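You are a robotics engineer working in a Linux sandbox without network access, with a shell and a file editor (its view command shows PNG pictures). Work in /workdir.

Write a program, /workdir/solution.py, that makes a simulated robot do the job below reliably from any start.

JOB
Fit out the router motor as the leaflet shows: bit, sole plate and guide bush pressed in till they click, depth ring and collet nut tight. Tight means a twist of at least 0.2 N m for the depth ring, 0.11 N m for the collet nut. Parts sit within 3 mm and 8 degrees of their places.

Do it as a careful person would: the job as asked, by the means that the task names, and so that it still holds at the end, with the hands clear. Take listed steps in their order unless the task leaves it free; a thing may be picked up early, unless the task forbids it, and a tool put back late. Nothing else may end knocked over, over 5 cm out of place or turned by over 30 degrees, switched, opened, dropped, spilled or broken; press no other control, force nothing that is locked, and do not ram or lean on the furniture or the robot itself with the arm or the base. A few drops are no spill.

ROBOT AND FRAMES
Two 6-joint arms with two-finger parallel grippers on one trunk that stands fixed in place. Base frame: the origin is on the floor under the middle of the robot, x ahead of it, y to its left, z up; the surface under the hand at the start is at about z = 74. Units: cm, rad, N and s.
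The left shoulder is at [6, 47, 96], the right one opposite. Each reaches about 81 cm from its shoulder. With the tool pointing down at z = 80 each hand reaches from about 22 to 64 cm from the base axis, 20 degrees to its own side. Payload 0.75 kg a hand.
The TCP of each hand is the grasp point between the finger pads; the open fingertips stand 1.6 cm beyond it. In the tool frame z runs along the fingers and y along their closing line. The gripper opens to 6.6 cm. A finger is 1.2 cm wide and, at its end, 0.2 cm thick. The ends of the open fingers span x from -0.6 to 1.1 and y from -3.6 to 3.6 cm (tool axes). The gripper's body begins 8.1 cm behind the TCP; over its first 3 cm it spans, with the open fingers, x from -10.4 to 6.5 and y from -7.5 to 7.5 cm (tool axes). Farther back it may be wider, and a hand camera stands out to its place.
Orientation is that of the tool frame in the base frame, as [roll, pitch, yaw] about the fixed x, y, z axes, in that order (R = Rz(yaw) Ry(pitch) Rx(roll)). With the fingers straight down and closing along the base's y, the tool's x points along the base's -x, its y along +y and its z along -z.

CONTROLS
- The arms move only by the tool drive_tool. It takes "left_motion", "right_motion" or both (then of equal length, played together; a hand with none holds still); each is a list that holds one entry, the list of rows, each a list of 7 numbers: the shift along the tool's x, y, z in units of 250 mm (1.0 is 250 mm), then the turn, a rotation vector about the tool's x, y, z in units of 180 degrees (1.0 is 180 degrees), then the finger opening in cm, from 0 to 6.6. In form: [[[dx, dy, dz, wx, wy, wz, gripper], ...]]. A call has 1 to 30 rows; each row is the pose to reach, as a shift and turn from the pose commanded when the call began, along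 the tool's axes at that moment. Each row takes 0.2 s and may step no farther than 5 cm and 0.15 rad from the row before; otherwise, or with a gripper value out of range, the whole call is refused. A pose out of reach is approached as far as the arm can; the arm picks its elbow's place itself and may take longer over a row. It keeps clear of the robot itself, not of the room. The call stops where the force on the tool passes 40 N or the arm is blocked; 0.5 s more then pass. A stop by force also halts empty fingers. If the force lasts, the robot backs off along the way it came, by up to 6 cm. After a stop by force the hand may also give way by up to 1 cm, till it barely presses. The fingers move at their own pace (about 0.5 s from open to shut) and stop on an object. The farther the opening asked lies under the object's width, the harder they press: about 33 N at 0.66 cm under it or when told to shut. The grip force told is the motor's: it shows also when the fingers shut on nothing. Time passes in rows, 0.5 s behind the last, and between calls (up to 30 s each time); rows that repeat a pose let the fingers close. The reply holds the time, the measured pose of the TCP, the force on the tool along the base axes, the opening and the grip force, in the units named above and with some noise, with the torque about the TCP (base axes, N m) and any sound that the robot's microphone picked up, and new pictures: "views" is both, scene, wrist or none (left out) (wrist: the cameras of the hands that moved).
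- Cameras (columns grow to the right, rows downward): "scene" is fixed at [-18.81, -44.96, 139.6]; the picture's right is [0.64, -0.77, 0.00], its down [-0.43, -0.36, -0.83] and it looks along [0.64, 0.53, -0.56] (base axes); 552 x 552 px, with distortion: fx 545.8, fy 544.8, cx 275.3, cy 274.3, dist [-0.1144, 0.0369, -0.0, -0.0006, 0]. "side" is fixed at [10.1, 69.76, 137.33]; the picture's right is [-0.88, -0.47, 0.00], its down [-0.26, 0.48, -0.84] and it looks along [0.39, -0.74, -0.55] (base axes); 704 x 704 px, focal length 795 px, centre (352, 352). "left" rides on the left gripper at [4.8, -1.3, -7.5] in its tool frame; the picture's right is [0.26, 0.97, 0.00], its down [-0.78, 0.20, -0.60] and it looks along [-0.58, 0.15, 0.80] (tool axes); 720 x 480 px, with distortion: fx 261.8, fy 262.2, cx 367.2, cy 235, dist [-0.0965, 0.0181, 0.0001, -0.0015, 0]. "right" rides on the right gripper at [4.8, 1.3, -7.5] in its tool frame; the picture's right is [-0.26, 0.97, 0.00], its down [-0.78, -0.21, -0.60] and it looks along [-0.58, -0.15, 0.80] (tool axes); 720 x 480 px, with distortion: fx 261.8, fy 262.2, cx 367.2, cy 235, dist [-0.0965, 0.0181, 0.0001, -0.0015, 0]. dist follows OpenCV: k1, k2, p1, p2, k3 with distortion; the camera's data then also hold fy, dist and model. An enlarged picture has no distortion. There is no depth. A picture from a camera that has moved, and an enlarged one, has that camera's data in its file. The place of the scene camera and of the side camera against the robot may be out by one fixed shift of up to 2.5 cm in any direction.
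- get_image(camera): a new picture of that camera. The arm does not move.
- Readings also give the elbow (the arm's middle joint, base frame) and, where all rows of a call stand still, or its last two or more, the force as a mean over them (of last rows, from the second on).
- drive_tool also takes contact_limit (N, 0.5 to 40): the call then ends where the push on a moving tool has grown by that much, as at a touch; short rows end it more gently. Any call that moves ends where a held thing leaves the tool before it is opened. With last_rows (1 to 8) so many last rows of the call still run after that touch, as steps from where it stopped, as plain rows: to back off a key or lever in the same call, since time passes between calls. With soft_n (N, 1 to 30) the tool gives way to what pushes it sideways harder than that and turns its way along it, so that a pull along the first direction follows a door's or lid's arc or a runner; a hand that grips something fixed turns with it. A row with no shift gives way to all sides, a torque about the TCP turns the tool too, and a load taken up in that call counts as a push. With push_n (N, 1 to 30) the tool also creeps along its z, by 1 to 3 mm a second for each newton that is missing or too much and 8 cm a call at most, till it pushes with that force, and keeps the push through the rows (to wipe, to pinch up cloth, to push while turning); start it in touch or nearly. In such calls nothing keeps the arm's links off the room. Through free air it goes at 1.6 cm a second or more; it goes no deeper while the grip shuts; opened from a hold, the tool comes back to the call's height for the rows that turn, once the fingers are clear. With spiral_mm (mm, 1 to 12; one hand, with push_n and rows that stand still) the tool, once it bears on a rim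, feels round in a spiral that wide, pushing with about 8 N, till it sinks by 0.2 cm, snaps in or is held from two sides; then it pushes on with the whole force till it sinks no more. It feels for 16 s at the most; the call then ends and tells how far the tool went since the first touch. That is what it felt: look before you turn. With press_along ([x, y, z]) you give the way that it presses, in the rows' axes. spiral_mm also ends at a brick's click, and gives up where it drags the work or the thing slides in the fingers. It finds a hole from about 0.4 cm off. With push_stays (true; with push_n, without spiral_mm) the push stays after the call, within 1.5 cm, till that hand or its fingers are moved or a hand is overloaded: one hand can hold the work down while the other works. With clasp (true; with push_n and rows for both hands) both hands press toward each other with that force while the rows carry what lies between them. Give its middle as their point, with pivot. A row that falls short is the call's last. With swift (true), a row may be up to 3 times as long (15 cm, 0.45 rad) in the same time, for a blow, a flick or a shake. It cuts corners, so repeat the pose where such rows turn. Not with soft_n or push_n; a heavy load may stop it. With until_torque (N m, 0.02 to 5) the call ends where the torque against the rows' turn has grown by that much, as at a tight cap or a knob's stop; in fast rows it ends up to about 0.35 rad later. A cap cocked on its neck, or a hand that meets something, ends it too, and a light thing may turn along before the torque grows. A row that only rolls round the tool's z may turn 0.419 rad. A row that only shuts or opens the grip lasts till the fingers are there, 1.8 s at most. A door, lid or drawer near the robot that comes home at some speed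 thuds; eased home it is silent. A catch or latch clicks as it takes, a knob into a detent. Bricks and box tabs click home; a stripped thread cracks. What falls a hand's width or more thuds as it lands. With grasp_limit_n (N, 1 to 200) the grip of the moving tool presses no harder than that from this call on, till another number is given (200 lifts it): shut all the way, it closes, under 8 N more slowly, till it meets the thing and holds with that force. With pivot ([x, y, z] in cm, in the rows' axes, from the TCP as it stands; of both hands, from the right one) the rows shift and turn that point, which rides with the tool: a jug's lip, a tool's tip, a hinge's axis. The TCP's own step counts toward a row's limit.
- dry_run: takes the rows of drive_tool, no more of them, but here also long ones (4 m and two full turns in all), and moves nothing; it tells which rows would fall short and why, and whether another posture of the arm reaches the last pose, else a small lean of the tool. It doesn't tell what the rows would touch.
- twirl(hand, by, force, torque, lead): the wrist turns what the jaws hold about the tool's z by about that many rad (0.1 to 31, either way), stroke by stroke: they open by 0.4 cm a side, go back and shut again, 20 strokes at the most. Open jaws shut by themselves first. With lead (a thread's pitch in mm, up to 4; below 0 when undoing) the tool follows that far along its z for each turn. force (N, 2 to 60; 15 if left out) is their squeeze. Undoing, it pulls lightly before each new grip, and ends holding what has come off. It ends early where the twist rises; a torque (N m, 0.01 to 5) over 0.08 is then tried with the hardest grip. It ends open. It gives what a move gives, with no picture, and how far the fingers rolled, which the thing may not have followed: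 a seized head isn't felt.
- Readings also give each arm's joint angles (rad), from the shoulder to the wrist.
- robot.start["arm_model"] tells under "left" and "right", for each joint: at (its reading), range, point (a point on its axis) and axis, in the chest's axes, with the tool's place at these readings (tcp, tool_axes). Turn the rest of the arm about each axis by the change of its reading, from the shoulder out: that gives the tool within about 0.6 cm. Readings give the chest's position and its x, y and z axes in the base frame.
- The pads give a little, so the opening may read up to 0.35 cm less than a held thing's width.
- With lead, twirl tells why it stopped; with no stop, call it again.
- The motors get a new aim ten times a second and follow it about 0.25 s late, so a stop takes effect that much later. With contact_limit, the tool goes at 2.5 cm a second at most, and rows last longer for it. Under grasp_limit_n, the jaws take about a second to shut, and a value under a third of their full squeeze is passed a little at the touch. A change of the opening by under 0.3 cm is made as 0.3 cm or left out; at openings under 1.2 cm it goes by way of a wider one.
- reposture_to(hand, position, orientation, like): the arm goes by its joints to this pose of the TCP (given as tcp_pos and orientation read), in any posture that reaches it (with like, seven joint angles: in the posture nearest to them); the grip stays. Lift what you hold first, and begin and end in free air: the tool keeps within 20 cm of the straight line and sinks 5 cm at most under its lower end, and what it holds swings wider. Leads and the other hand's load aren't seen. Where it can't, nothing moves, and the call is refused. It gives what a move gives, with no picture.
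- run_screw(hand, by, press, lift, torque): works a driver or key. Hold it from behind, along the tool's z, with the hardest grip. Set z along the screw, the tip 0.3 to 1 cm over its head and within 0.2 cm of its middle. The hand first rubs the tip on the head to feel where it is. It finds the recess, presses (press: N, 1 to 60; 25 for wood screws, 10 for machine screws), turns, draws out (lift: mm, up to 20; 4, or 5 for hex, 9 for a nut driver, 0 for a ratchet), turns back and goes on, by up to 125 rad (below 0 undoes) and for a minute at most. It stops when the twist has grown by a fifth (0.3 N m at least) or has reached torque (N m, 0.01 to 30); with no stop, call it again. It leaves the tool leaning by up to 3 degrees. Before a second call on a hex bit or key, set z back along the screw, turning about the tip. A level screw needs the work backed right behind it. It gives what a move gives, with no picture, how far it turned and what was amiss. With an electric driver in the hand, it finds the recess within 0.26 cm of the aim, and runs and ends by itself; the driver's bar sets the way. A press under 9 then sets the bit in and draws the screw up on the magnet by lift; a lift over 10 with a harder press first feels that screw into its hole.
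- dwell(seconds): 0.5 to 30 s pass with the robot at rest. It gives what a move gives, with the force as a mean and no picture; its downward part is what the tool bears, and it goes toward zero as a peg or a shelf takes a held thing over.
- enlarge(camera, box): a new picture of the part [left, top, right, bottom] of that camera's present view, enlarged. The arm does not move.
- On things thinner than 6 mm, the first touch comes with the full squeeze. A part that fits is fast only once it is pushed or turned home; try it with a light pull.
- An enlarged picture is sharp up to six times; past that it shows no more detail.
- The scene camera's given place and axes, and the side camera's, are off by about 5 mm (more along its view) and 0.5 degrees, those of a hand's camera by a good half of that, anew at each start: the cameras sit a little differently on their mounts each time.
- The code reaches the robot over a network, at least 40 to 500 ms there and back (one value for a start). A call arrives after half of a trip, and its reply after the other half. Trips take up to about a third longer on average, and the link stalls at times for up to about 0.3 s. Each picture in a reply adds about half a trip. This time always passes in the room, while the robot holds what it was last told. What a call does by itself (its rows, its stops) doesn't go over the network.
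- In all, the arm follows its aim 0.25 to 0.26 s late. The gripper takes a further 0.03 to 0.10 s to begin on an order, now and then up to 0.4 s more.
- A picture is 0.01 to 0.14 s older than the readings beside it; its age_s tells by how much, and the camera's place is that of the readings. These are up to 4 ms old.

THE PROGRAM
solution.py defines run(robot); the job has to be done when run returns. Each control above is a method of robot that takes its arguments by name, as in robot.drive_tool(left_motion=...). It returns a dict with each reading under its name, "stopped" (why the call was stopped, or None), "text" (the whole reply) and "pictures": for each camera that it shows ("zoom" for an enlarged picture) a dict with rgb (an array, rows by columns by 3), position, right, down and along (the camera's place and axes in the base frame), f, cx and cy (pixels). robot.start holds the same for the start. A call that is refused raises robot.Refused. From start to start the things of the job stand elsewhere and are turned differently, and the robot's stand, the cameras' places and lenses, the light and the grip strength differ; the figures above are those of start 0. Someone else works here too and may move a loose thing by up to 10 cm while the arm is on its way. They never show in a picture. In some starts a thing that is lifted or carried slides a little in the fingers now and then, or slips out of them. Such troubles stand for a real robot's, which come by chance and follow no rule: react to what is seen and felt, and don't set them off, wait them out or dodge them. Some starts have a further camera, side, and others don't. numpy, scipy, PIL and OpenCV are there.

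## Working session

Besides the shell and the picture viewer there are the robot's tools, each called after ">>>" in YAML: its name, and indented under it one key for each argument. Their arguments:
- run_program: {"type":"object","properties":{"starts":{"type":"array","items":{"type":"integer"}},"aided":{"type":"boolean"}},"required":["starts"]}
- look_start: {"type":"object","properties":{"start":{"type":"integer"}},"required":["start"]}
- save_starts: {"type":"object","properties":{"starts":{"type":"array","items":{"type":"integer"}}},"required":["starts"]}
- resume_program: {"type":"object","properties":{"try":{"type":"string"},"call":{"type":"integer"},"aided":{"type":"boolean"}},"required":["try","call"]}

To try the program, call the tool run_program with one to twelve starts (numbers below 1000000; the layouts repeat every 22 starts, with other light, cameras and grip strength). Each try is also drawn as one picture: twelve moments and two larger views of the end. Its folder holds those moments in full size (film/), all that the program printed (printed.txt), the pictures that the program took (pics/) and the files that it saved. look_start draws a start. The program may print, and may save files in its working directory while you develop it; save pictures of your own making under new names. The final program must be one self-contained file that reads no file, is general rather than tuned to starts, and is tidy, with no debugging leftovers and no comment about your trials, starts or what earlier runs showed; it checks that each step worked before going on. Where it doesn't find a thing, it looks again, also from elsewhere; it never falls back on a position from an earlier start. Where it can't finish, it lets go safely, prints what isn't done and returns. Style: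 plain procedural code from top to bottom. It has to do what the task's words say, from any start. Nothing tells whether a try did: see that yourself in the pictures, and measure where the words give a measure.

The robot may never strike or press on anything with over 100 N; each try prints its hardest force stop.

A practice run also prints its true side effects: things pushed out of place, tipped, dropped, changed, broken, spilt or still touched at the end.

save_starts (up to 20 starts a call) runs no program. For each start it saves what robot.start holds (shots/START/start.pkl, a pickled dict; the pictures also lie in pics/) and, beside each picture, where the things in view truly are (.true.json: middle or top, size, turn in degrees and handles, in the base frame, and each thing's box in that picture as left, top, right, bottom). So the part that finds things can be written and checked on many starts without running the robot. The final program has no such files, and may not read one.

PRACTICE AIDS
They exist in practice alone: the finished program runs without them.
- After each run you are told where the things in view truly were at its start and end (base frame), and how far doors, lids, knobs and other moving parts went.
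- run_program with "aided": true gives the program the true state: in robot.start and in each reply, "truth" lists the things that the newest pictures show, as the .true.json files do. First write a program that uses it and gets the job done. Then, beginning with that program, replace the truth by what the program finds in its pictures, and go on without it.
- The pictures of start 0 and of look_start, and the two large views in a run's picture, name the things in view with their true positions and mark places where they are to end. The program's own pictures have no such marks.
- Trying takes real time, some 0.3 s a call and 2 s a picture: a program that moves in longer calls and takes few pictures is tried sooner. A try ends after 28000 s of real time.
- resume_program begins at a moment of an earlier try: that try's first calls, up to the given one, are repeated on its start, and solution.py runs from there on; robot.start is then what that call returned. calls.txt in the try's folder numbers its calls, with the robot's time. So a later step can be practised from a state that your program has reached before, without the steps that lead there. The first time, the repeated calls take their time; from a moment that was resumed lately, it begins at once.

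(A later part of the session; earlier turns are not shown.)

```bash
cd /workdir/dev && cat parts/d_vision.py parts/e_calibrate.py parts/f_survey.py
```

```text
# ---------------------------------------------------------------- seeing
# A shape is fitted by moving its edges onto the changes of colour in the pictures.

def camera_pose(picture):
    u, _, vt = np.linalg.svd(np.array([picture["right"], picture["down"], picture["along"]], float).T)
    return frame(picture["position"], u @ vt)


def place_view(view):
    """Sets the pose of a hand camera's view by the arm's calibration."""
    arm = arms[view.hand]
    view.tool = tool_at(view.hand, view.readings + arm.offset)
    view.pose = view.tool @ arm.mount @ motion(arm.mount_error)
    return view


def take_view(robot, hand, window):
    picture = robot.enlarge(camera=hand, box=[int(round(edge)) for edge in window])["pictures"]["zoom"]
    readings = joints_for(hand, camera_pose(picture) @ inv(arms[hand].mount))
    image = cv2.GaussianBlur(picture["rgb"].astype(np.float32), (0, 0), 0.8)
    return place_view(Record(hand=hand, readings=readings, opening=arms[hand].opening, image=image, slopes=None,
                             focal=picture["f"], centre=np.array([picture["cx"], picture["cy"]])))


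def look_at(robot, hand, point, radius):
    """An enlarged view of what lies within the radius of a point."""
    arm = arms[hand]
    x, y, depth = apply(inv(tool_at(hand) @ arm.mount @ motion(arm.mount_error)), point)
    middle = cv2.projectPoints(np.array([[x, y, depth]]), np.zeros(3), np.zeros(3), *arm.lens)[0].ravel()
    half = np.clip(arm.lens[0][0, 0] * radius / depth, 40, 240) * np.array([1.5, 1])
    middle = np.clip(middle, half, (720, 480) - half)
    return take_view(robot, hand, [*(middle - half), *(middle + half)])


def pixels(view, points):
    seen = apply(inv(view.pose), points)
    return view.focal * seen[..., :2] / np.maximum(seen[..., 2:], 1e-3) + view.centre


def on_level(view, pixel, height):
    """Where the ray through a pixel meets a level plane."""
    way = view.pose[:3, :3] @ np.r_[(pixel - view.centre) / view.focal, 1]
    return spot(view.pose) + way * (height - view.pose[2, 3]) / way[2]


def outline(shape, eye, spacing):
    """Points on a shape's edges, and the edges' directions there."""
    points, ways = [], []
    for kind, start, *sizes in shape.edges:
        if kind == "rim":
            count = max(8, int(2 * np.pi * sizes[0] / spacing))
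            circle = turn(Z, (np.arange(count) + 0.5) * 2 * np.pi / count)
            points.append(start + sizes[0] * circle[:, :3, X])
            ways.append(circle[:, :3, Y])
            continue
        segments = [(start, sizes[0] - start)]
        if kind == "flank":
            x, y = eye[:2] - start[:2]
            angles = np.arctan2(y, x) + np.arccos(min(1, sizes[0] / np.hypot(x, y))) * np.array([-1, 1])
            segments = [(start + sizes[0] * way, np.array([0, 0, sizes[1]])) for way in turn(Z, angles)[:, :3, X]]
        for foot, way in segments:
            steps = np.linspace(0, 1, max(1, int(norm(way) / spacing)) + 2)[1:-1]
            points.append(foot + steps[:, None] * way)
            ways.append(np.tile(way / norm(way), (len(steps), 1)))
    return np.vstack(points), np.vstack(ways)


def edges_in_view(view, shape, pose, screens, spacing=5):
    """The edge points that show: in the shape's frame, as pixels, and their normals in the picture."""
    eye = apply(inv(pose), spot(view.pose))
    scale = view.focal / norm(eye - shape.middle)
    points, ways = outline(shape, eye, spacing / scale)
    places = apply(pose, points)
    seen = pixels(view, places)
    along = (pixels(view, apply(pose, points + 0.01 * ways)) - seen) / 0.01
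    length = norm(along, axis=1)
    keep = ((seen > 3) & (seen < np.array(view.image.shape[1::-1]) - 4)).all(1) & (length > 0.2 * scale)
    keep[keep] = ~hidden(shape, points[keep], eye, 0.03)
    for screen, at in screens:
        keep[keep] = ~hidden(screen, apply(inv(at), places[keep]), apply(inv(at), spot(view.pose)), -0.03)
    return points[keep], seen[keep], along[keep, ::-1] * (-1, 1) / length[keep, None]


def changes_across(view, seen, normals, reach):
    """Offsets along each normal at which the colour changes fastest, and their weights."""
    offsets = np.arange(-reach - 2, reach + 3)
    colours = 0
    for aside in (-1.5, 0, 1.5):
        at = seen[:, None] + offsets[:, None] * normals[:, None] + aside * normals[:, None, ::-1] * (1, -1)
        colours = colours + cv2.remap(view.image, at.astype(np.float32), None, cv2.INTER_LINEAR, borderMode=cv2.BORDER_REPLICATE) / 3
    slope = norm(colours[:, 2:] - colours[:, :-2], axis=2) / 2
    a, b, c = slope[:, :-2], slope[:, 1:-1], slope[:, 2:]
    peak = (b >= a) & (b > c)
    return offsets[2:-2] + peak * 0.5 * (a - c) / np.minimum(a - 2 * b + c, -1e-6), peak * b * b / (b * b + 36)


def fit(views, shape, pose, doubt, reach=16, screens=()):
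    """Fits a shape near a pose. Doubt is how far off each of its six coordinates may be.

    Returns the pose, the share of edge points that were found, and the covariance about the shape's middle.
    """
    pivot, prior = frame(shape.middle), np.diag(1 / np.square(doubt))
    change, blur = np.zeros(6), reach / 2

    def moved(by):
        return pose @ pivot @ motion(by) @ inv(pivot)

    while True:
        rows = []
        for view in views:
            points, seen, normals = edges_in_view(view, shape, moved(change), screens)
            if len(points) > 2:
                rates = ((pixels(view, apply(moved(change + 1e-4 * np.eye(6)), points)) - seen) * normals).sum(2).T / 1e-4
                rows.append((rates, *changes_across(view, seen, normals, int(2 * blur) + 2)))
        if not rows:
            return pose, 0.0, inv(prior)
        rates, offsets, weights = (np.vstack(column) for column in zip(*rows))
        step = np.zeros(6)
        for _ in range(5):
            pull = weights * np.exp(-0.5 * ((offsets - (rates @ step)[:, None]) / blur) ** 2)
            found = pull.sum(1) / (pull.sum(1) + 0.15)
            weighted = rates.T * found / (8 * blur ** 2)
            step = np.linalg.solve(weighted @ rates + prior, weighted @ ((pull * offsets).sum(1) / (pull.sum(1) + 1e-9)) - prior @ change)
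        change += step
        if blur <= 1:
            return moved(change), float(found.mean()), inv(weighted @ rates + prior)
        blur = max(1, 0.7 * blur)


def slide(view, shape, pose, reach, screens=()):
    """Slides a shape across the view, by up to reach cm, to where its edges match best. Returns pose and score."""
    _, seen, normals = edges_in_view(view, shape, pose, screens, 7)
    if len(seen) < 3:
        return pose, 0.0
    if view.slopes is None:
        small = cv2.pyrDown(view.image)
        across, down = cv2.Sobel(small, -1, 1, 0) / 8, cv2.Sobel(small, -1, 0, 1) / 8
        slopes = np.array([norm(across * np.cos(a) + down * np.sin(a), axis=2) for a in np.arange(8) * np.pi / 8], np.float32)
        slopes = np.maximum(slopes - 1.2 * np.roll(slopes, 4, 0), 0)
        view.slopes = np.array([cv2.GaussianBlur(slope / (slope + 8), (0, 0), 1.2) for slope in slopes])
    step = 2 * apply(inv(view.pose) @ pose, shape.middle)[2] / view.focal
    span = int(np.clip(reach / step, 1, 90))
    padded = np.pad(view.slopes, ((0, 0), (span, span), (span, span)))
    ways = np.round(np.arctan2(normals[:, 1], normals[:, 0]) * 8 / np.pi).astype(int) % 8
    scores = sum(padded[way, row:row + 2 * span + 1, column:column + 2 * span + 1]
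                 for way, (column, row) in zip(ways, np.round(seen / 2).astype(int)))
    row, column = np.unravel_index(scores.argmax(), scores.shape)
    return frame(view.pose[:3, :2] @ (column - span, row - span) * step) @ pose, float(scores.max() / len(seen))


def fingers_in(view):
    return finger_shape(view.opening), view.tool


# ---------------------------------------------------------------- calibration

def wake(robot):
    for hand in HANDS:
        picture = robot.start["pictures"][hand]
        matrix = np.array([[picture["f"], 0, picture["cx"]], [0, picture.get("fy", picture["f"]), picture["cy"]], [0, 0, 1]])
        arms[hand] = Record(offset=np.zeros(6), sag=SAG, drag=DRAG, grip=OPEN, load=None, mount_error=np.zeros(6),
                            mount=inv(read_pose(robot.start, hand)) @ camera_pose(picture),
                            lens=(matrix, np.array(picture.get("dist", np.zeros(5)), float)))
    note(robot.start)
    for hand in HANDS:
        take_command(robot, hand)


def sight_motor(robot, hand, guess, reach):
    """Looks at the motor near a guessed pose. Returns the view, with what it shows, or None."""
    motor = SHAPES["motor"]
    view = look_at(robot, hand, apply(guess, (0, 0, 7)), 11 + reach / 3)
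    middle = frame(apply(guess, motor.middle), view.pose[:3, :3])
    ray = spot(middle) - spot(view.pose)
    options = [frame(farther * ray) @ middle @ turn(Z, roll) @ inv(middle) @ guess
               for farther in (-0.08, 0, 0.08) for roll in (-0.1, -0.05, 0, 0.05, 0.1)]
    options = sorted((slide(view, motor, pose, reach, [fingers_in(view)]) for pose in options), key=lambda option: -option[1])
    fits = [fit([view], motor, pose, (2, 2, 2, 0.08, 0.08, 0.08), 24, [fingers_in(view)]) for pose, _ in options[:3]]
    pose, found, spread = max(fits, key=lambda result: result[1])
    view.motor, view.spread = inv(view.pose) @ pose, spread
    return view if found > 0.55 else None


def find_motor(robot, hand):
    """Finds the motor by its orange body, from one lookout after another."""
    for y, yaw, tilt in ((16, -30, 35), (24, -50, 40), (10, 0, 25), (20, -20, 50)):
        travel(robot, hand, joints_for(hand, shift(32, y * SIDE[hand], 104) @ leaning(yaw * DEG * SIDE[hand], tilt * DEG)))
        view = take_view(robot, hand, (0, 0, 720, 480))
        orange = cv2.inRange(cv2.cvtColor(view.image.astype(np.uint8), cv2.COLOR_RGB2HSV), (5, 150, 70), (18, 255, 255))
        _, _, stats, centres = cv2.connectedComponentsWithStats(cv2.morphologyEx(orange, cv2.MORPH_OPEN, np.ones((3, 3))))
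        places = [on_level(view, centres[k], 80.5) for k in 1 + np.argsort(-stats[1:, cv2.CC_STAT_AREA])[:5]]
        for x, y, _ in sorted(places, key=lambda place: abs(place[1]))[:3]:
            sighting = sight_motor(robot, hand, shift(x, y, 74), 5)
            if sighting:
                return sighting
    return None


def adjust(sightings):
    """Finds the joint offsets, camera mounts and motor pose that explain all sightings of the motor."""
    pivot = frame(SHAPES["motor"].middle)
    doubts = np.r_[np.tile(np.r_[0.01, 0.01, 0.01, 0.06, 0.02, 0.06, [0.2] * 3, [0.008] * 3], 2), 50, 50, 0.3, 0.05]
    weights = [np.linalg.cholesky(inv(view.spread + np.diag(np.square([0.07] * 3 + [0.003] * 3)))).T for view in sightings]

    def misses(values):
        for hand, own in zip(HANDS, values[:24].reshape(2, 12)):
            arms[hand].q += own[:6] - arms[hand].offset
            arms[hand].offset, arms[hand].mount_error = own[:6].copy(), own[6:].copy()
        fitted["motor"] = shift(*values[24:27] + (48, 0, 74)) @ turn(Z, values[27])
        return np.concatenate([values / doubts] + [weight @ vector_of(inv(fitted["motor"] @ pivot) @ place_view(view).pose @ view.motor @ pivot)
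                                                   for view, weight in zip(sightings, weights)])

    misses(least_squares(misses, np.zeros(28), x_scale=doubts, loss="soft_l1", f_scale=2.5).x)


def calibrate(robot):
    """Views the motor from several postures of each arm, to learn where hands and cameras truly are."""
    sightings = []
    for hand in HANDS:
        park(robot, OTHER[hand])
        first = find_motor(robot, hand)
        if not first:
            return False
        sightings.append(first)
        adjust(sightings)
        for yaw, tilt, roll, away in ((0, 28, 55, 24), (0, 28, -55, 24), (-35, 52, 0, 21), (35, 52, 0, 21), (0, 42, 0, 16), (45, 66, 0, 20)):
            middle = apply(fitted["motor"], (0, 0, 8))
            extra = np.arange(0, 13, 3)
            poses = frame(middle) @ leaning(bearing(hand, middle) + yaw * DEG * SIDE[hand], tilt * DEG) @ turn(Z, roll * DEG) @ shift(z=-away - extra)
            options = joints_for(hand, poses)
            options = options[reachable(options) & (room(hand, options) > 3) & (spot(poses)[:, 2] > 91)]
            if len(options) and travel(robot, hand, options[0]):
                view = sight_motor(robot, hand, fitted["motor"], 4)
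                if view:
                    sightings.append(view)
                    adjust(sightings)
    return all(sum(view.hand == hand for view in sightings) >= 3 for hand in HANDS)


# ---------------------------------------------------------------- finding the parts

CELL = 0.2
MAP_X, MAP_Y = np.arange(18, 92, CELL), np.arange(-52, 56, CELL)
FOOT = {"sole": 1.4, "bit": 0.4, "shield": 0.5}       # above the bench, in rest or block
HEADINGS = range(0, 180, 10)
SOUGHT = {    # the levels of the map that show a thing, the headings tried there, and the turns that they leave open
    "block": ((0.3, 1.1), HEADINGS, (0, 180)), "sole": ((1.7,), HEADINGS, (0,)), "ring": ((0.3, 1.1), (0,), (0,)),
    "base": ((1.7, 3.9, 8.85), HEADINGS, (0, 180)), "nut": ((0.3, 1.1, 1.7), (0,), (0,)), "bush": ((0.3, 1.1), (0,), (0,)),
    "collet": ((0.3, 1.1, 1.7), (0,), (0,))}
LOOKOUTS = ((30, 20, -10, 0), (30, 20, -10, 28), (48, 26, -90, 25), (48, 28, -90, 0), (48, 42, -80, -8), (40, 40, 0, 15))
IN_BLOCK = {"bit": np.eye(4), "shield": shift(y=-5.1) @ turn(Z, np.pi / 2)}
STANDING = (0.6, 0.6, 0.1, 0.005, 0.005, 0.15)        # the doubt about the pose of a thing on the bench
SURE = 0.72                                           # the share of its outline by which a thing is known
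bench = Record(clear=None)    # for each cell of the map, how far it is from anything but bare bench


def bare_bench(views):
    """For each view of one camera, which pixels show the green bench."""
    hues = [cv2.medianBlur(np.log((view.image[..., 1:2] + 4) / (view.image[..., ::2] + 4))[..., [0, 1, 1]], 5)[..., :2] for view in views]
    samples = np.vstack([hue[::8, ::8].reshape(-1, 2) for hue in hues])
    green = np.median(samples[samples[:, 0] > 0.6 * np.percentile(samples[:, 0], 90)], axis=0)
    masks = []
    for view, hue in zip(views, hues):
        mask = (norm(hue - green, axis=2) < 0.17).astype(np.float32)
        usual = cv2.blur(view.image[..., 1] * mask, (61, 61)) / (cv2.blur(mask, (61, 61)) + 1e-6)
        masks.append(mask * (view.image[..., 1] > 0.68 * usual))
    return masks


def filled(views, masks, height):
    """For each cell of the map, how surely it is filled at this height: no view looks through it to the bench."""
    cells = np.stack(np.meshgrid(MAP_X, MAP_Y, bench_height() + height, indexing="ij"), -1)[:, :, 0]
    through = seen = 0
    for view, mask in zip(views, masks):
        at = pixels(view, cells).astype(np.float32)
        through = through + cv2.remap(mask, at, None, cv2.INTER_LINEAR)
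        seen = seen + cv2.remap(np.ones_like(mask), at, None, cv2.INTER_LINEAR)
    return np.exp(-3 * through / (seen + 0.01))


def cell_at(points):
    rows, columns = np.round((points[..., 0] - MAP_X[0]) / CELL), np.round((points[..., 1] - MAP_Y[0]) / CELL)
    return np.clip(rows, 0, len(MAP_X) - 1).astype(int), np.clip(columns, 0, len(MAP_Y) - 1).astype(int)


def place_leaflet(occupied):
    """Finds the leaflet's stand behind the motor, and the wall behind that, by their footprints."""
    front = np.array([(-9.65, y, 0) for y in np.linspace(-20, 20, 21)])
    ends = np.array([(x, y, 0) for x in np.linspace(-8, 0, 5) for y in (-21, 21)])
    inward = np.vstack([np.tile((1, 0, 0), (len(front), 1)), -np.sign(ends) * (0, 1, 0)])
    x, y, yaw = grid(np.arange(14, 30, 0.7), np.arange(-18, 18, 0.7), np.arange(-12, 13, 2) * DEG)
    poses = fitted["motor"] @ shift(x, y) @ turn(Z, yaw)
    inside, outside = (occupied[cell_at(apply(poses, np.vstack([front, ends]) + step * inward))].mean(1) for step in (0.6, -0.6))
    things["leaflet"] = poses[np.argmax(inside - outside)]
    things["wall"] = shift(MAP_X[np.flatnonzero(occupied.mean(1) < 0.7).max()], 0, bench_height())


def screens_for(view, name):
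    """What may hide the named thing in a view."""
    return [fingers_in(view)] + [(SHAPES[other], pose) for other, pose in {**things, **fitted}.items() if other not in (name, "wall")]


def match(views, name, poses, doubt, reach=12):
    """Fits a thing from each of the poses in the views that show it best. Returns the best score and pose."""
    shape, middle = SHAPES[name], apply(poses[0], SHAPES[name].middle)

    def worth(view):
        inside = (abs(pixels(view, middle) - (360, 240)) < (350, 230)).all()
        return inside and len(edges_in_view(view, shape, poses[0], screens_for(view, name))[0])

    views = [view for view in sorted(views, key=worth, reverse=True)[:3] if worth(view)]
    if not views:
        return 0.0, poses[0]
    results = []
    for pose in poses:
        fits = [fit([view], shape, pose, doubt, reach, screens_for(view, name)) for view in views]
        results.append((np.mean([found for _, found, _ in fits]), max(fits, key=lambda result: result[1])[0]))
    return max(results, key=lambda result: result[0])


def standing(pose, name):
    """The pose of a thing that stands upright where the given pose is."""
    return shift(pose[0, 3], pose[1, 3], bench_height() + FOOT.get(name, 0)) @ turn(Z, yaw_of(pose))


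def likely_places(fills, name, count):
    """The poses at which the map, level by level, looks most like the thing with free space round it."""
    shape, (levels, yaws, _) = SHAPES[name], SOUGHT[name]
    span = np.arange(-int(shape.size / CELL) - 7, int(shape.size / CELL) + 8) * CELL
    poses, responses = standing(np.eye(4), name) @ turn(Z, np.array(yaws) * DEG), 0
    for level in levels:
        cells = np.stack(np.meshgrid(span, span, bench_height() + level, indexing="ij"), -1).reshape(-1, 3)
        away = np.array([distances(shape, apply(inv(pose), cells)).reshape(len(span), -1) for pose in poses])
        inside, around = away < 0.05, (away > 0.3) & (away < 1.2)
        responses += np.array([cv2.filter2D(fills[level], -1, a / a.sum() - b / b.sum()) for a, b in zip(inside, around)])
    best, places = responses.max(0), []
    for _ in range(8 * count):
        row, column = np.unravel_index(best.argmax(), best.shape)
        place = shift(MAP_X[row], MAP_Y[column]) @ poses[responses[:, row, column].argmax()]
        cv2.circle(best, (int(column), int(row)), int(shape.size / 2 / CELL) + 3, -9, -1)
        if room_for(np.vstack([spot(place), apply(place, shape.corners)]), 0.0, (name,)) > -0.2:
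            places.append(place)
    return places[:count]


def identify(views, wanted):
    """Maps the bench from views of both cameras. Returns, for each wanted thing, its likely places with their scores."""
    views = sorted(views, key=lambda view: view.hand)
    masks = sum((bare_bench([view for view in views if view.hand == hand]) for hand in HANDS), [])
    fills = {level: filled(views, masks, level) for level in (0.3, 1.1, 1.7, 3.9, 8.85)}
    bench.clear = cv2.distanceTransform((np.minimum(fills[0.3], fills[1.1]) < 0.6).astype(np.uint8), cv2.DIST_L2, 3) * CELL
    place_leaflet(fills[0.3] > 0.7)
    options = {name: [] for name in SOUGHT if name in wanted}
    for name, found in options.items():
        for place in likely_places(fills, name, 6):
            score, pose = match(views, name, place @ turn(Z, np.array(SOUGHT[name][2]) * DEG), STANDING)
            found.append((score, standing(pose, name)))
            if score > SURE:
                things[name] = standing(pose, name)
                break
    return options


def viewpoint(hand, point, distances=(18, 22, 27)):
    """Joint angles from which the hand's camera sees a point on the bench from near by, or None."""
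    yaw, tilt, away = grid(bearing(hand, point) + np.arange(-90, 91, 30) * DEG, np.array([0, 15, 30]) * DEG, distances)
    tools = leaning(yaw, tilt)
    sight = (tools @ arms[hand].mount)[:, :3, Z] + (0, 0, -0.4)
    tools[:, :3, 3] = point - away[:, None] * sight / norm(sight, axis=1)[:, None] - spot(tools @ arms[hand].mount)
    options = joints_for(hand, tools)
    costs = np.where(reachable(options) & (room(hand, options, alone=True) > 3), strain(options) + away / 10, np.inf)
    return options[costs.argmin()] if np.isfinite(costs.min()) else None


def inspect(robot, name, pose):
    """Goes for a close look at a thing that may stand at the pose. Returns the score and its pose."""
    middle = apply(pose, SHAPES[name].middle)
    for hand in sorted(HANDS, key=lambda hand: norm(middle - shoulder(hand))):
        q = viewpoint(hand, middle)
        if q is not None and make_way(robot, hand, q) and travel(robot, hand, q):
            view = look_at(robot, hand, middle, SHAPES[name].size + 1.5)
            start = slide(view, SHAPES[name], pose, 1, screens_for(view, name))[0]
            score, pose = match([view], name, [start], STANDING)
            return score, standing(pose, name)
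    return 0.0, pose


def survey(robot, wanted):
    """Looks the bench over from above and notes where the wanted things stand."""
    views = []
    for name in wanted:
        things.pop(name, None)
    for hand in HANDS[::-1]:
        park(robot, OTHER[hand])
        for x, y, yaw, tilt in LOOKOUTS:
            q = joints_for(hand, shift(x, y * SIDE[hand], 106) @ leaning(yaw * DEG * SIDE[hand], tilt * DEG))
            if reachable(q) and travel(robot, hand, q):
                views += [take_view(robot, hand, window) for window in ((0, 0, 360, 240), (360, 0, 720, 240))]
    for name, options in identify(views, wanted).items():
        for _, pose in sorted(options, key=lambda option: -option[0])[:3]:
            if name not in things:
                score, pose = inspect(robot, name, pose)
                if score > SURE - 0.05:
                    things[name] = pose
    if "block" in things:
        for name, place in IN_BLOCK.items():
            if name in wanted:
                things[name] = standing(things["block"] @ place, name)
```

```bash
cd /workdir/dev && cat parts/g_plan.py parts/h_handle.py hooks.py x2.py x5.py off.py build.py t3.py
```

```text
# ---------------------------------------------------------------- choosing grips
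# The motor is beyond the reach of an upright hand, so each part is taken with the lean that its seat needs.

def grips(height, past, tilts, headings=(0,)):
    """Tool poses in a part's frame, with the fingertips' lower corner at the height and so far past the middle."""
    heading, tilt = grid(headings, tilts) * DEG
    return turn(Z, heading) @ shift(past, 0, height) @ leaning(0, tilt) @ shift(-0.75, 0, -1.6)


ROUND = turn(Z, np.arange(0, 360, 10) * DEG)
EITHER_WAY = turn(Z, np.array([0, np.pi]))
ONE_WAY = np.eye(4)[None]
PARTS = {    # on: what it sits on; seat: where; entry: how far above its seat it first touches; turns: what leaves it alike
    "ring": Record(on="motor", seat=(0, 0, 8.6), entry=5.45, width=5.84, turns=ROUND, grips=grips(0.3, 0.4, range(30, 56, 5)),
                   turning=grips(0.25, 0.6, range(30, 56, 5)), pitch=0.3, twist=0.5),
    "collet": Record(on="motor", seat=(0, 0, 14.6), entry=2.05, width=1.2, turns=ROUND, grips=grips(1.6, 0.3, range(30, 61, 5))),
    "nut": Record(on="motor", seat=(0, 0, 15.3), entry=1.9, width=2.6, turns=ROUND, grips=grips(0.6, 0.3, range(30, 56, 5)),
                  turning=grips(0.4, 0.6, range(30, 56, 5)), pitch=0.2, twist=0.3),
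    "bit": Record(on="motor", seat=(0, 0, 14.5), entry=3.0, width=1.0, turns=ROUND, grips=grips(4.6, 0.3, range(30, 61, 5))),
    "base": Record(on="motor", seat=(0, 0, 9.7), entry=4.35, width=5.79, turns=ONE_WAY, grips=grips(4.2, 0.4, range(58, 75, 4), (0, 180))),
    "shield": Record(on="base", seat=(-2.475, 0, 4.13), entry=4.94, width=0.3, turns=EITHER_WAY, grips=grips(3.8, 0.4, range(30, 71, 5), (90,))),
    "sole": Record(on="base", seat=(0, 0, 9.07), entry=0.53, width=5.78, turns=EITHER_WAY, grips=grips(0.2, 0.1, range(15, 61, 5), (90,))),
    "bush": Record(on="sole", seat=(0, 0, 0.27), entry=0.5, width=1.7, turns=ROUND, grips=grips(0.55, 0.3, range(30, 56, 5))),
}


def seat_of(name):
    return fitted[PARTS[name].on] @ frame(PARTS[name].seat)


def stack_top():
    return max(apply(pose, SHAPES[name].corners)[:, 2].max() for name, pose in fitted.items())


def gape(name):
    return min(OPEN, PARTS[name].width + 1.6)


def effort(hand, stations, opening, skip):
    """What it costs to pass through tool poses (options by stations): strain and nearness. Infinite if it can't be done."""
    q = joints_for(hand, stations)
    costs = np.where(reachable(q).all(1), strain(q).mean(1), np.inf)
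    good = np.isfinite(costs)
    if good.any():
        gaps = room(hand, q[good].reshape(-1, 6), opening, skip, alone=True).reshape(good.sum(), -1).min(1)
        costs[good] += np.where(gaps > 0.15, 2 * np.maximum(1.2 - gaps, 0) ** 2, np.inf)
    return costs


def best_turns(hand, name, pose, ways, opening):
    """For each grip, the least effort of holding the part at the pose, and the pose turned to suit it."""
    part = PARTS[name]
    tools = (pose @ part.turns[:, None] @ part.grips).reshape(-1, 4, 4)
    stations = np.stack([shift(z=up) @ tools @ shift(z=-back) for up, back in ways], 1)
    costs = effort(hand, stations, opening, (name,)).reshape(len(part.turns), -1)
    return costs.min(0), pose @ part.turns[costs.argmin(0)]


def at_bench(hand, name, pose):
    return best_turns(hand, name, pose, ((0, 0), (0, 2.5), (0, 6), (3, 0)), gape(name))


def at_motor(hand, name):
    top = stack_top() - seat_of(name)[2, 3]
    return best_turns(hand, name, seat_of(name), ((PARTS[name].entry / 2, 0), (max(top, PARTS[name].entry) + 1.2, 0)), PARTS[name].width + 0.3)


# ---------------------------------------------------------------- picking up and lining up

def stack():
    """The motor with all that is fitted on it, as one shape."""
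    edges, solids = [], []
    for name, pose in fitted.items():
        at = inv(fitted["motor"]) @ pose
        edges += [(kind, apply(at, start), *([apply(at, sizes[0])] if kind == "line" else sizes)) for kind, start, *sizes in SHAPES[name].edges]
        solids += [Record(corners=apply(at, solid.corners), planes=solid.planes @ inv(at), bore=solid.bore, radius=solid.radius,
                          centre=apply(at, (*solid.centre, 0))[:2]) for solid in SHAPES[name].solids]
    return shape(edges, solids)


def both_fingers():
    return [(finger_shape(arm.opening), tool_at(hand)) for hand, arm in arms.items()]


def look_again(robot, hand, name, pose, reach):
    """Finds a part that stands before the hand. Returns the share of its outline that shows, and its pose."""
    shape = SHAPES[name]
    view = look_at(robot, hand, apply(pose, shape.middle), shape.size + reach)
    screens = screens_for(view, name)
    pose, found, _ = fit([view], shape, slide(view, shape, pose, reach, screens)[0], (0.3, 0.3, 0.3, 0.005, 0.005, 0.1), 16, screens)
    return found, frame(spot(pose)) @ turn(Z, yaw_of(pose))


def look_at_load(robot, hand):
    """Finds the held part in the hand's own camera. Returns the share of its outline that shows."""
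    arm, (name, held) = arms[hand], arms[hand].load
    shape, pose = SHAPES[name], tool_at(hand) @ held
    view = look_at(robot, hand, apply(pose, shape.middle), shape.size + 0.5)
    screens = [fingers_in(view)]
    pose, found, _ = fit([view], shape, slide(view, shape, pose, 0.4, screens)[0], (0.15, 0.15, 0.15, 0.05, 0.05, 0.05), 24, screens)
    arm.load = name, inv(view.tool) @ pose
    return found


def pick(robot, hand, name, grip, pose):
    """Takes a part that stands at the pose, and lifts it clear."""
    arm, above = arms[hand], joints_for(hand, pose @ grip @ shift(z=-6))
    arm.grip = gape(name)
    if not (make_way(robot, hand, above) and travel(robot, hand, above)):
        return False
    for back, reach in ((3, 1.5), (1.2, 0.4)):
        found, seen = look_again(robot, hand, name, pose, reach)
        say('look', round(found, 2), pv(inv(pose) @ seen))
        if found < 0.55:
            return False
        pose = seen
        go_straight(robot, hand, pose @ grip @ shift(z=-back), pace=0.5)
    approach(robot, hand, pose @ grip, (pose @ grip)[:3, Z], 0.25)
    say('at grip', pv(inv(pose @ grip) @ tool_at(hand)))
    opening = set_grip(robot, hand, 0)
    say('opening', opening, DEV.last[hand + '_grasp_force'], pv(inv(pose @ grip) @ tool_at(hand)))
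    arm.load = name, inv(tool_at(hand)) @ pose
    go_straight(robot, hand, shift(z=4) @ tool_at(hand), pace=0.5)
    del things[name]
    found = look_at_load(robot, hand)
    say('held', round(found, 2), pv(grip @ arm.load[1]), arm.opening)
    return True


def watch_from(hand, point, work):
    """Joint angles from which a hand sees a point square to the other's view, as that one takes the joint angles in work."""
    other = OTHER[hand]
    yaw, tilt, away = grid(np.arange(-150, 151, 10) * DEG, np.array([25, 40, 55, 70]) * DEG, (17, 20, 24))
    tools = leaning(yaw, tilt)
    sights = leaning(yaw, np.minimum(tilt + 35 * DEG, 72 * DEG))[:, :3, Z]
    eyes = point - away[:, None] * sights
    tools[:, :3, 3] = eyes - spot(tools @ arms[hand].mount)
    options = joints_for(hand, tools)
    good = np.flatnonzero(reachable(options))
    options, eyes, away, yaw = options[good], eyes[good], away[good], yaw[good]
    points, radii = arm_spheres(hand, options, arms[hand].opening)
    gaps = np.min([room(hand, options, alone=True)] + [room_between(points, radii, other, q) - 1.5 for q in work], 0)
    centres, sizes = arm_spheres(other, work[0], arms[other].opening)
    rays = eyes[:, None] + np.linspace(0, 0.85, 12)[:, None] * (point - eyes)[:, None]
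    clear = (norm(rays[:, :, None] - centres[sizes > 0], axis=-1) - sizes[sizes > 0]).min((1, 2))
    across = point - spot(tool_at(other, work[0]) @ arms[other].mount)
    costs = strain(options) + away / 10 + 4 * np.cos(yaw - np.arctan2(across[1], across[0])) ** 2 + np.maximum(4 - gaps, 0) ** 2 / 4
    costs[(gaps < 1.5) | (clear < 1.5)] = np.inf
    return options[costs.argmin()] if np.isfinite(costs.min()) else None


def view_of_stack(robot, hand, point, radius, screens):
    """A view of the work whose pose is set right by the fitted parts that it shows."""
    view, whole = look_at(robot, hand, point, radius), stack()
    start = slide(view, whole, fitted["motor"], 0.35, screens)[0]
    seen, view.found, _ = fit([view], whole, start, (0.15, 0.15, 0.15, 0.006, 0.006, 0.006), 12, screens)
    view.pose = fitted["motor"] @ inv(seen) @ view.pose
    view.moved = apply(seen @ inv(fitted["motor"]), point) - point
    return view


def measure(robot, hand):
    """Finds the held part against the fitted ones, with both cameras. Returns the share of its outline that shows."""
    arm, (name, held) = arms[hand], arms[hand].load
    shape, pose = SHAPES[name], tool_at(hand) @ held
    point = (apply(pose, shape.middle) + spot(pose)) / 2 - (0, 0, 0.5)
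    views = [view_of_stack(robot, viewer, point, max(shape.size + 0.3, 2.6), both_fingers() + [(shape, pose)]) for viewer in HANDS]
    screens = both_fingers() + [(stack(), fitted["motor"])]
    pose, found, _ = fit(views, shape, pose, (0.15, 0.15, 0.15, 0.05, 0.05, 0.05), 24, screens)
    DEV.log.append(dict(kind='measure', views=[v.index for v in views], poses=[v.pose for v in views], name=name, pose=pose, fingers=[(a.opening, tool_at(h)) for h, a in arms.items()], fitted=dict(fitted)))
    say('measure %.2f' % found, pv(inv(seat_of(name)) @ pose), 'slip', pv(inv(tool_at(hand) @ held) @ pose), [(round(v.found, 2), v.moved.round(2)) for v in views])
    arm.load = name, inv(tool_at(hand)) @ pose
    return found


def locate(robot, hand, name, doubt=(0.03, 0.03, 0.3, 0.02, 0.02, 0.001)):
    """Finds a part that sits on the motor. Returns the share of its outline that shows, and its pose."""
    shape, pose = SHAPES[name], fitted.pop(name)
    view = view_of_stack(robot, hand, apply(pose, shape.middle), max(shape.size + 0.8, 3), both_fingers() + [(shape, pose)])
    screens = both_fingers() + [(stack(), fitted["motor"])]
    fits = [fit([view], shape, pose @ shift(z=up), doubt, 12, screens) for up in (-0.3, -0.15, 0, 0.15, 0.3)]
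    seen, found, _ = max(fits, key=lambda result: result[1])
    DEV.log.append(dict(kind='measure', views=[view.index], poses=[view.pose], name=name, pose=seen, fingers=[(a.opening, tool_at(h)) for h, a in arms.items()], fitted=dict(fitted)))
    fitted[name] = pose
    return found, seen


def insert(robot, hand, name, seat, depth):
    """Carries the held part over its seat, lines it up and lowers it to a height above the seat. Returns the height reached."""
    arm, part = arms[hand], PARTS[name]

    def tool_for(height):
        return seat @ shift(z=height) @ inv(arm.load[1])

    hover = max(part.entry, stack_top() - seat[2, 3]) + 1.8
    work = joints_for(hand, np.array([tool_for(height) for height in (part.entry, hover, depth)]))
    post = watch_from(OTHER[hand], spot(seat) + (0, 0, part.entry), work)
    if post is None or not (make_way(robot, hand, work[1]) and travel(robot, hand, work[1]) and travel(robot, OTHER[hand], post)):
        return None
    for _ in range(5):
        measure(robot, hand)
        go_straight(robot, hand, tool_for(part.entry + 1.2), pace=0.4)
        measure(robot, hand)
        short = approach(robot, hand, tool_for(max(depth, part.entry - 0.6)))
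        say('short', short, (100 * DEV.extra['trace'][-10:, :2]).round().T, arm.force)
        if short < 0.2:
            break
        measure(robot, hand)
        go_straight(robot, hand, shift(z=1.5) @ tool_at(hand), pace=0.4, free=False)
    short = approach(robot, hand, tool_for(depth), step=0.25)
    say('short', short, arm.force)
    measure(robot, hand)
    return (inv(seat) @ tool_at(hand) @ arm.load[1])[2, 3]


def let_go(robot, hand, name):
    """Opens the fingers just enough and draws them back."""
    arms[hand].load = None
    set_grip(robot, hand, gape(name))
    go_straight(robot, hand, tool_at(hand) @ shift(z=-5), pace=0.4, free=False)


def twist_on(hand):
    """The torque with which the hand turns clockwise about the motor's axis."""
    arm = arms[hand]
    return arm.torque[Z] + np.cross(spot(tool_at(hand)) - spot(fitted["motor"]), arm.force)[Z] / 100


def longest_stroke(name):
    """The hand, grip and falling headings for the longest easy turn round a part on the motor."""
    headings, best = np.arange(150, -151, -5) * DEG, (-np.inf,)
    for hand, grip in product(HANDS, PARTS[name].turning):
        tools = fitted[name] @ turn(Z, headings) @ grip
        costs = effort(hand, np.stack([tools, shift(z=1.4) @ tools], 1), gape(name), (name,))
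        for first in range(len(headings) - 8):
            for last in range(first + 8, min(first + 25, len(headings))):
                worth = (last - first) / 8 - costs[first:last + 1].max()
                if worth > best[0]:
                    best = worth, hand, grip, headings[first], headings[last]
    return best[1:]


def screw_down(robot, name):
    """Turns a part down its thread stroke by stroke, till it has come home and holds the twist."""
    part = PARTS[name]
    hand, grip, first, last = longest_stroke(name)
    say('stroke', hand, np.degrees([np.pi - lean_of(grip), first, last]))

    def tools(heading, up=0.0):
        return fitted[name] @ shift(z=up) @ turn(Z, heading) @ grip

    park(robot, OTHER[hand])
    arms[hand].grip = gape(name)
    if not travel(robot, hand, joints_for(hand, tools(first, 1.4))):
        return False
    for _ in range(30):
        found, seen = locate(robot, hand, name)
        left = (inv(seat_of(name)) @ seen)[2, 3]
        fitted[name] = seat_of(name) @ shift(z=left)
        approach(robot, hand, tools(first), step=0.4)
        set_grip(robot, hand, 0)
        heading, tight, line = first, False, ''
        while heading > last + 0.01 and not tight:
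            way = np.linspace(heading, max(last, heading - (0.45 if left > 0.6 * part.pitch else 0.14)), 5)[1:]
            heading = way[-1]
            tight = not follow(robot, hand, joints_for(hand, tools(way, (way - first) * part.pitch / (2 * np.pi))), free=False, rest=False)[1]
            tight |= twist_on(hand) > part.twist
            line += ' %.2f' % twist_on(hand)
        say('left %.3f found %.2f open %.2f' % (left, found, arms[hand].opening), line)
        rest(robot, hand)
        set_grip(robot, hand, gape(name))
        if tight:
            break
        way = np.r_[heading, np.linspace(heading, first, 16)]
        follow(robot, hand, joints_for(hand, tools(way, np.r_[1.0, np.full(16, 1.4)])))
    let_go(robot, hand, name)
    found, seen = locate(robot, hand, name)
    say('final', found, pv(inv(seat_of(name)) @ seen))
    fitted[name] = seat_of(name)
    return tight
import pickle,time,base64,zlib,copy,re,traceback
np.set_printoptions(suppress=True,precision=3,linewidth=220)
DEV=Record(calls=0,views=[],log=[],truth={},t0=time.time(),now=0,save=True,extra={})
class Spy:
    def __init__(s,robot): s.robot=robot; s.start=robot.start; s.Refused=robot.Refused
    def __getattr__(s,k):
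        f=getattr(s.robot,k)
        def g(**kw):
            DEV.calls+=1; r=f(**kw); DEV.now=r.get('time',DEV.now); DEV.last=r
            for t in (r.get('truth') or []): DEV.truth[t['name']]=t
            extra=[l for l in r.get('text','').split('\n') if not re.match(r'(time|left_|right_|chest|left joints|right joints)',l)]
            if k!='enlarge' and k!='get_image' and (extra or r.get('stopped')): print('   [%d %s t=%.1f]'%(DEV.calls,k,DEV.now),r.get('stopped'),extra)
            return r
        return g
def say(*a): print('[%d t=%.0f r=%.0f]'%(DEV.calls,DEV.now,time.time()-DEV.t0),*a,flush=True)
def pv(T): v=vector_of(T); return np.r_[v[:3].round(2),np.degrees(v[3:]).round(1)]
_take_view=take_view
def take_view(robot,hand,window):
    v=_take_view(robot,hand,window); v.call=DEV.calls; v.index=len(DEV.views); DEV.views.append(v)
    if len(DEV.views)>12: old=DEV.views[-13]; DEV.views[-13]=pack(old)
    return v
def pack(v):
    if isinstance(v,dict): return v
    d={k:x for k,x in vars(v).items() if k not in('image','slopes','cache')}
    d['png']=cv2.imencode('.jpg',np.clip(v.image+.5,0,255).astype(np.uint8),[cv2.IMWRITE_JPEG_QUALITY,97,cv2.IMWRITE_JPEG_SAMPLING_FACTOR,cv2.IMWRITE_JPEG_SAMPLING_FACTOR_444])[1]; return d
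def checkpoint(tag):
    pickle.dump(dict(arms=arms,things=things,fitted=fitted,calls=DEV.calls,clear=None if bench.clear is None else np.minimum(bench.clear*10,255).astype(np.uint8),extra=DEV.extra),open('state_%s.pkl'%tag,'wb')); say('checkpoint',tag)
def restore(robot):
    s=pickle.loads(zlib.decompress(base64.b64decode(STATE))); arms.update(s['arms']); things.update(s['things']); fitted.update(s['fitted']); DEV.calls=s['calls']; bench.clear=None if s['clear'] is None else s['clear']/10; DEV.extra=s['extra']
    for a in arms.values():
        if not hasattr(a,'sag'): a.sag,a.drag=SAG,DRAG
    if 'left_tcp_pos' in robot.start: note(robot.start)
def dump():
    pickle.dump(dict(views=[pack(v) for v in DEV.views],log=DEV.log,arms=arms,things=things,fitted=fitted),open('dump.pkl','wb'))
_run=globals().get('run')
def run(robot):
    robot=Spy(robot)
    try:
        if STATE: restore(robot)
        experiment(robot)
    except Exception: traceback.print_exc(file=__import__('sys').stdout)
    finally: dump(); say('end')
_send=send
def send(robot,hand,commands,**o):
    a=arms[hand]; q0=a.q-a.offset; t0=DEV.now
    r=_send(robot,hand,commands,**o)
    DEV.log.append(dict(kind='send',hand=hand,q0=q0,cmd=joints_for(hand,np.array(commands)),q=a.q-a.offset,force=a.force,torque=a.torque,t0=t0,t=DEV.now,call=DEV.calls,tag=DEV.extra.get('tag'),opening=a.opening))
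    return r
def resync(robot,calls):
    DEV.calls=calls; note(robot.dwell(seconds=0.5))
    for h in HANDS: take_command(robot,h)
def twist_about(hand):
    a=arms[hand]; return a.torque[2]+np.cross(spot(tool_at(hand))-spot(fitted['motor']),a.force)[2]/100
def true(robot,name,cam='scene'):
    robot.get_image(camera=cam); t=DEV.truth.get(name); return (t['centre'],t['yaw']) if t else None
def choose(name):
    best=None
    for h in HANDS:
        a,pa=at_bench(h,name,things[name]); b,pb=at_motor(h,name); k=np.argmin(a+b)
        if best is None or (a+b)[k]<best[0]: best=((a+b)[k],h,PARTS[name].grips[k],pa[k],pb[k])
    say(name,best[:2],'tilt',np.degrees(np.pi-lean_of(best[2])),np.degrees(yaw_of(best[3])),np.degrees(yaw_of(best[4])))
    return best[1:]
def experiment(robot):
    wake(robot)
    ok=calibrate(robot); say('calibrated',ok,pv(fitted['motor']))
    survey(robot,list(PARTS)+['block'])
    for k,T in things.items(): print(k,pv(T)[[0,1,2,5]],end='; ')
    checkpoint('survey')
def experiment(robot):
    name='ring'
    hand,grip,pose,seat=choose(name)
    pick(robot,hand,name,grip,pose)
    z=insert(robot,hand,name,seat,0.45); say('height',z)
    let_go(robot,hand,name); fitted[name]=seat_of(name)@shift(z=z)
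    say(screw_down(robot,name))
    checkpoint('ring')
    name='collet'
    hand,grip,pose,seat=choose(name)
    pick(robot,hand,name,grip,pose)
    checkpoint('collet_held')
    z=insert(robot,hand,name,seat,0.7); say('height',z)
    let_go(robot,hand,name); fitted[name]=seat_of(name)@shift(z=z/2)
    for h in HANDS: f,T=locate(robot,h,name); say(f,pv(inv(fitted['motor'])@T))
    checkpoint('collet')
import sys,pickle,re,glob,importlib
sys.path.insert(0,'/workdir/dev')
import sol
from sol import *
from plot import grid as mosaic, plot
import cam
np.set_printoptions(suppress=True,precision=3,linewidth=220)
NAMES={'collet':'collet','base':'router base','shield':'chip shield','ring':'depth ring','nut':'collet nut','bit':'template bit','sole':'sole plate','bush':'guide bush','block':'collet block','leaflet':'leaflet'}
FOOT={'shield':74.5,'bit':74.4,'sole':75.4}
def truth(s):
    th=cam.truth(s%22); out={}
    for k,n in NAMES.items():
        if n in th:
            t=th[n]; out[k]=shift(*t['centre'][:2],FOOT.get(k,74.))@turn(Z,(t['yaw']+90)*DEG)
    return out
def load(run):
    d=pickle.load(open(glob.glob('/workdir/runs/%s/dump.pkl'%run)[0],'rb'))
    for k in ('arms','things','fitted'): getattr(sol,k).clear(); getattr(sol,k).update(d[k])
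    V=[]
    for v in d['views']:
        v=Record(**v); v.image=cv2.imdecode(v.png,1).astype(np.float32); v.slopes=None; v.tag=getattr(v,'tag',''); V.append(v)
    return V,d['log']
def pv(T): v=vector_of(T); return np.r_[v[:3].round(2),np.degrees(v[3:]).round(1)]
def bgr(v,scale=1): return cv2.resize(np.clip(v.image[:,:,::-1],0,255).astype(np.uint8),None,fx=scale,fy=scale,interpolation=cv2.INTER_CUBIC if scale>1 else cv2.INTER_AREA)
def draw(v,shape,T,screens=(),im=None,scale=1):
    if im is None: im=bgr(v,scale)
    P,uv,n=edges_in_view(v,shape,T,screens)
    if len(uv):
        o,w=changes_across(v,uv,n,4); k=(w*np.exp(-.5*o**2)).sum(1)
        for p,a in zip(uv,k): cv2.circle(im,tuple(int(x) for x in ((p+.5)*scale-.5)*16),16,(0,255,0) if a>.15 else (255,0,255),-1,cv2.LINE_AA,4)
    return im
def save(ims,n,name='a',flip=True): cv2.imwrite('/workdir/tmp/%s.png'%name,mosaic([np.ascontiguousarray(i[::-1,::-1]) if flip else i for i in ims],n))
def show_measures(run,picks,scale=1,raw=False):
    V,log=load(run); ims=[]
    M=[l for l in log if l['kind']=='measure']
    for k in picks:
        l=M[k]; fitted.clear(); fitted.update(l['fitted']); st=stack(); F=[(finger_shape(o),T) for o,T in l['fingers']]
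        for i,P in zip(l['views'],l['poses']):
            v=V[i]; v.pose=P
            if raw: ims.append(bgr(v,scale)); continue
            im=draw(v,st,fitted['motor'],F+[(SHAPES[l['name']],l['pose'])],scale=scale)
            ims.append(draw(v,SHAPES[l['name']],l['pose'],F+[(st,fitted['motor'])],im,scale))
    save(ims,2)
def edge_offsets(run,picks=None,name=None,shape=None,refit=True,reach=8):
    """per-edge signed offsets (cm) between model and picture, by parameter"""
    V,log=load(run); M=[l for l in log if l['kind']=='measure' and (name is None or l['name']==name)]
    out=[]
    for l in (M if picks is None else [M[k] for k in picks]):
        fitted.clear(); fitted.update(l['fitted']); st=stack(); F=[(finger_shape(o),T) for o,T in l['fingers']]
        vs=[]
        for i,P in zip(l['views'],l['poses']): v=V[i]; v.pose=P; vs.append(v)
        out.append((vs,l['pose'],F+[(st,fitted['motor'])]))
    return out
def tune(cases,make,x0,steps,rounds=3):
    x=np.array(x0,float)
    def score(x):
        sh=make(*x); return np.mean([fit(vs,sh,T,(.1,.1,.1,.03,.03,.03),6,sc)[1] for vs,T,sc in cases])
    best=score(x); print(x,best)
    for r in range(rounds):
        for j,st in enumerate(steps):
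            for sg in (1,-1):
                while st:
                    y=x.copy(); y[j]+=sg*st/1.6**r; s=score(y)
                    if s>best+1e-4: x,best=y,s
                    else: break
        print(x,best)
    return x
#!/usr/bin/env python
# build.py [experiment.py] [state.pkl]: joins the parts (plus dev hooks and an experiment) into solution.py
import sys,glob,base64,zlib
src=''.join(open(f).read() for f in sorted(glob.glob('/workdir/dev/parts/*.py')))
open('/workdir/dev/sol.py','w').write(src)
if len(sys.argv)>1 and sys.argv[1]!='final':
    st=base64.b64encode(zlib.compress(open(sys.argv[2],'rb').read())).decode() if len(sys.argv)>2 else ''
    src+='\n\nSTATE=%r\n'%st+open('/workdir/dev/hooks.py').read()+'\n'+open(sys.argv[1]).read()
if len(sys.argv)>1: open('/workdir/solution.py','w').write(src)
from off import *
import time
load('010_start7')
J=pickle.load(open('/workdir/tmp/jigs.pkl','rb'))
def setup(s):
    things.clear(); fitted.clear(); things.update(truth(s))
    fitted['motor']=shift(J[s][0]-.3,J[s][1],74)
    things.setdefault('leaflet',fitted['motor']@shift(18,0))
    things['wall']=shift(things['leaflet'][0,3]+11,0,74)
if __name__=='__main__':
  for s in range(22):
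    setup(s); line=''
    for name in PARTS:
        best=(np.inf,'-',0); 
        for h in HANDS:
            a,_=at_bench(h,name,things[name]); b,_=at_motor(h,name)
            k=np.argmin(a+b)
            if (a+b)[k]<best[0]: best=((a+b)[k],h[0],np.degrees(np.pi-lean_of(PARTS[name].grips[k])),a[k],b[k])
        line+=' %s:%s%2.0f %.1f+%.1f'%(name,best[1],best[2],*best[3:]) if best[0]<99 else ' %s:---------- '%name
        fitted[name]=seat_of(name); del things[name]
    print('%2d'%s,line)
```

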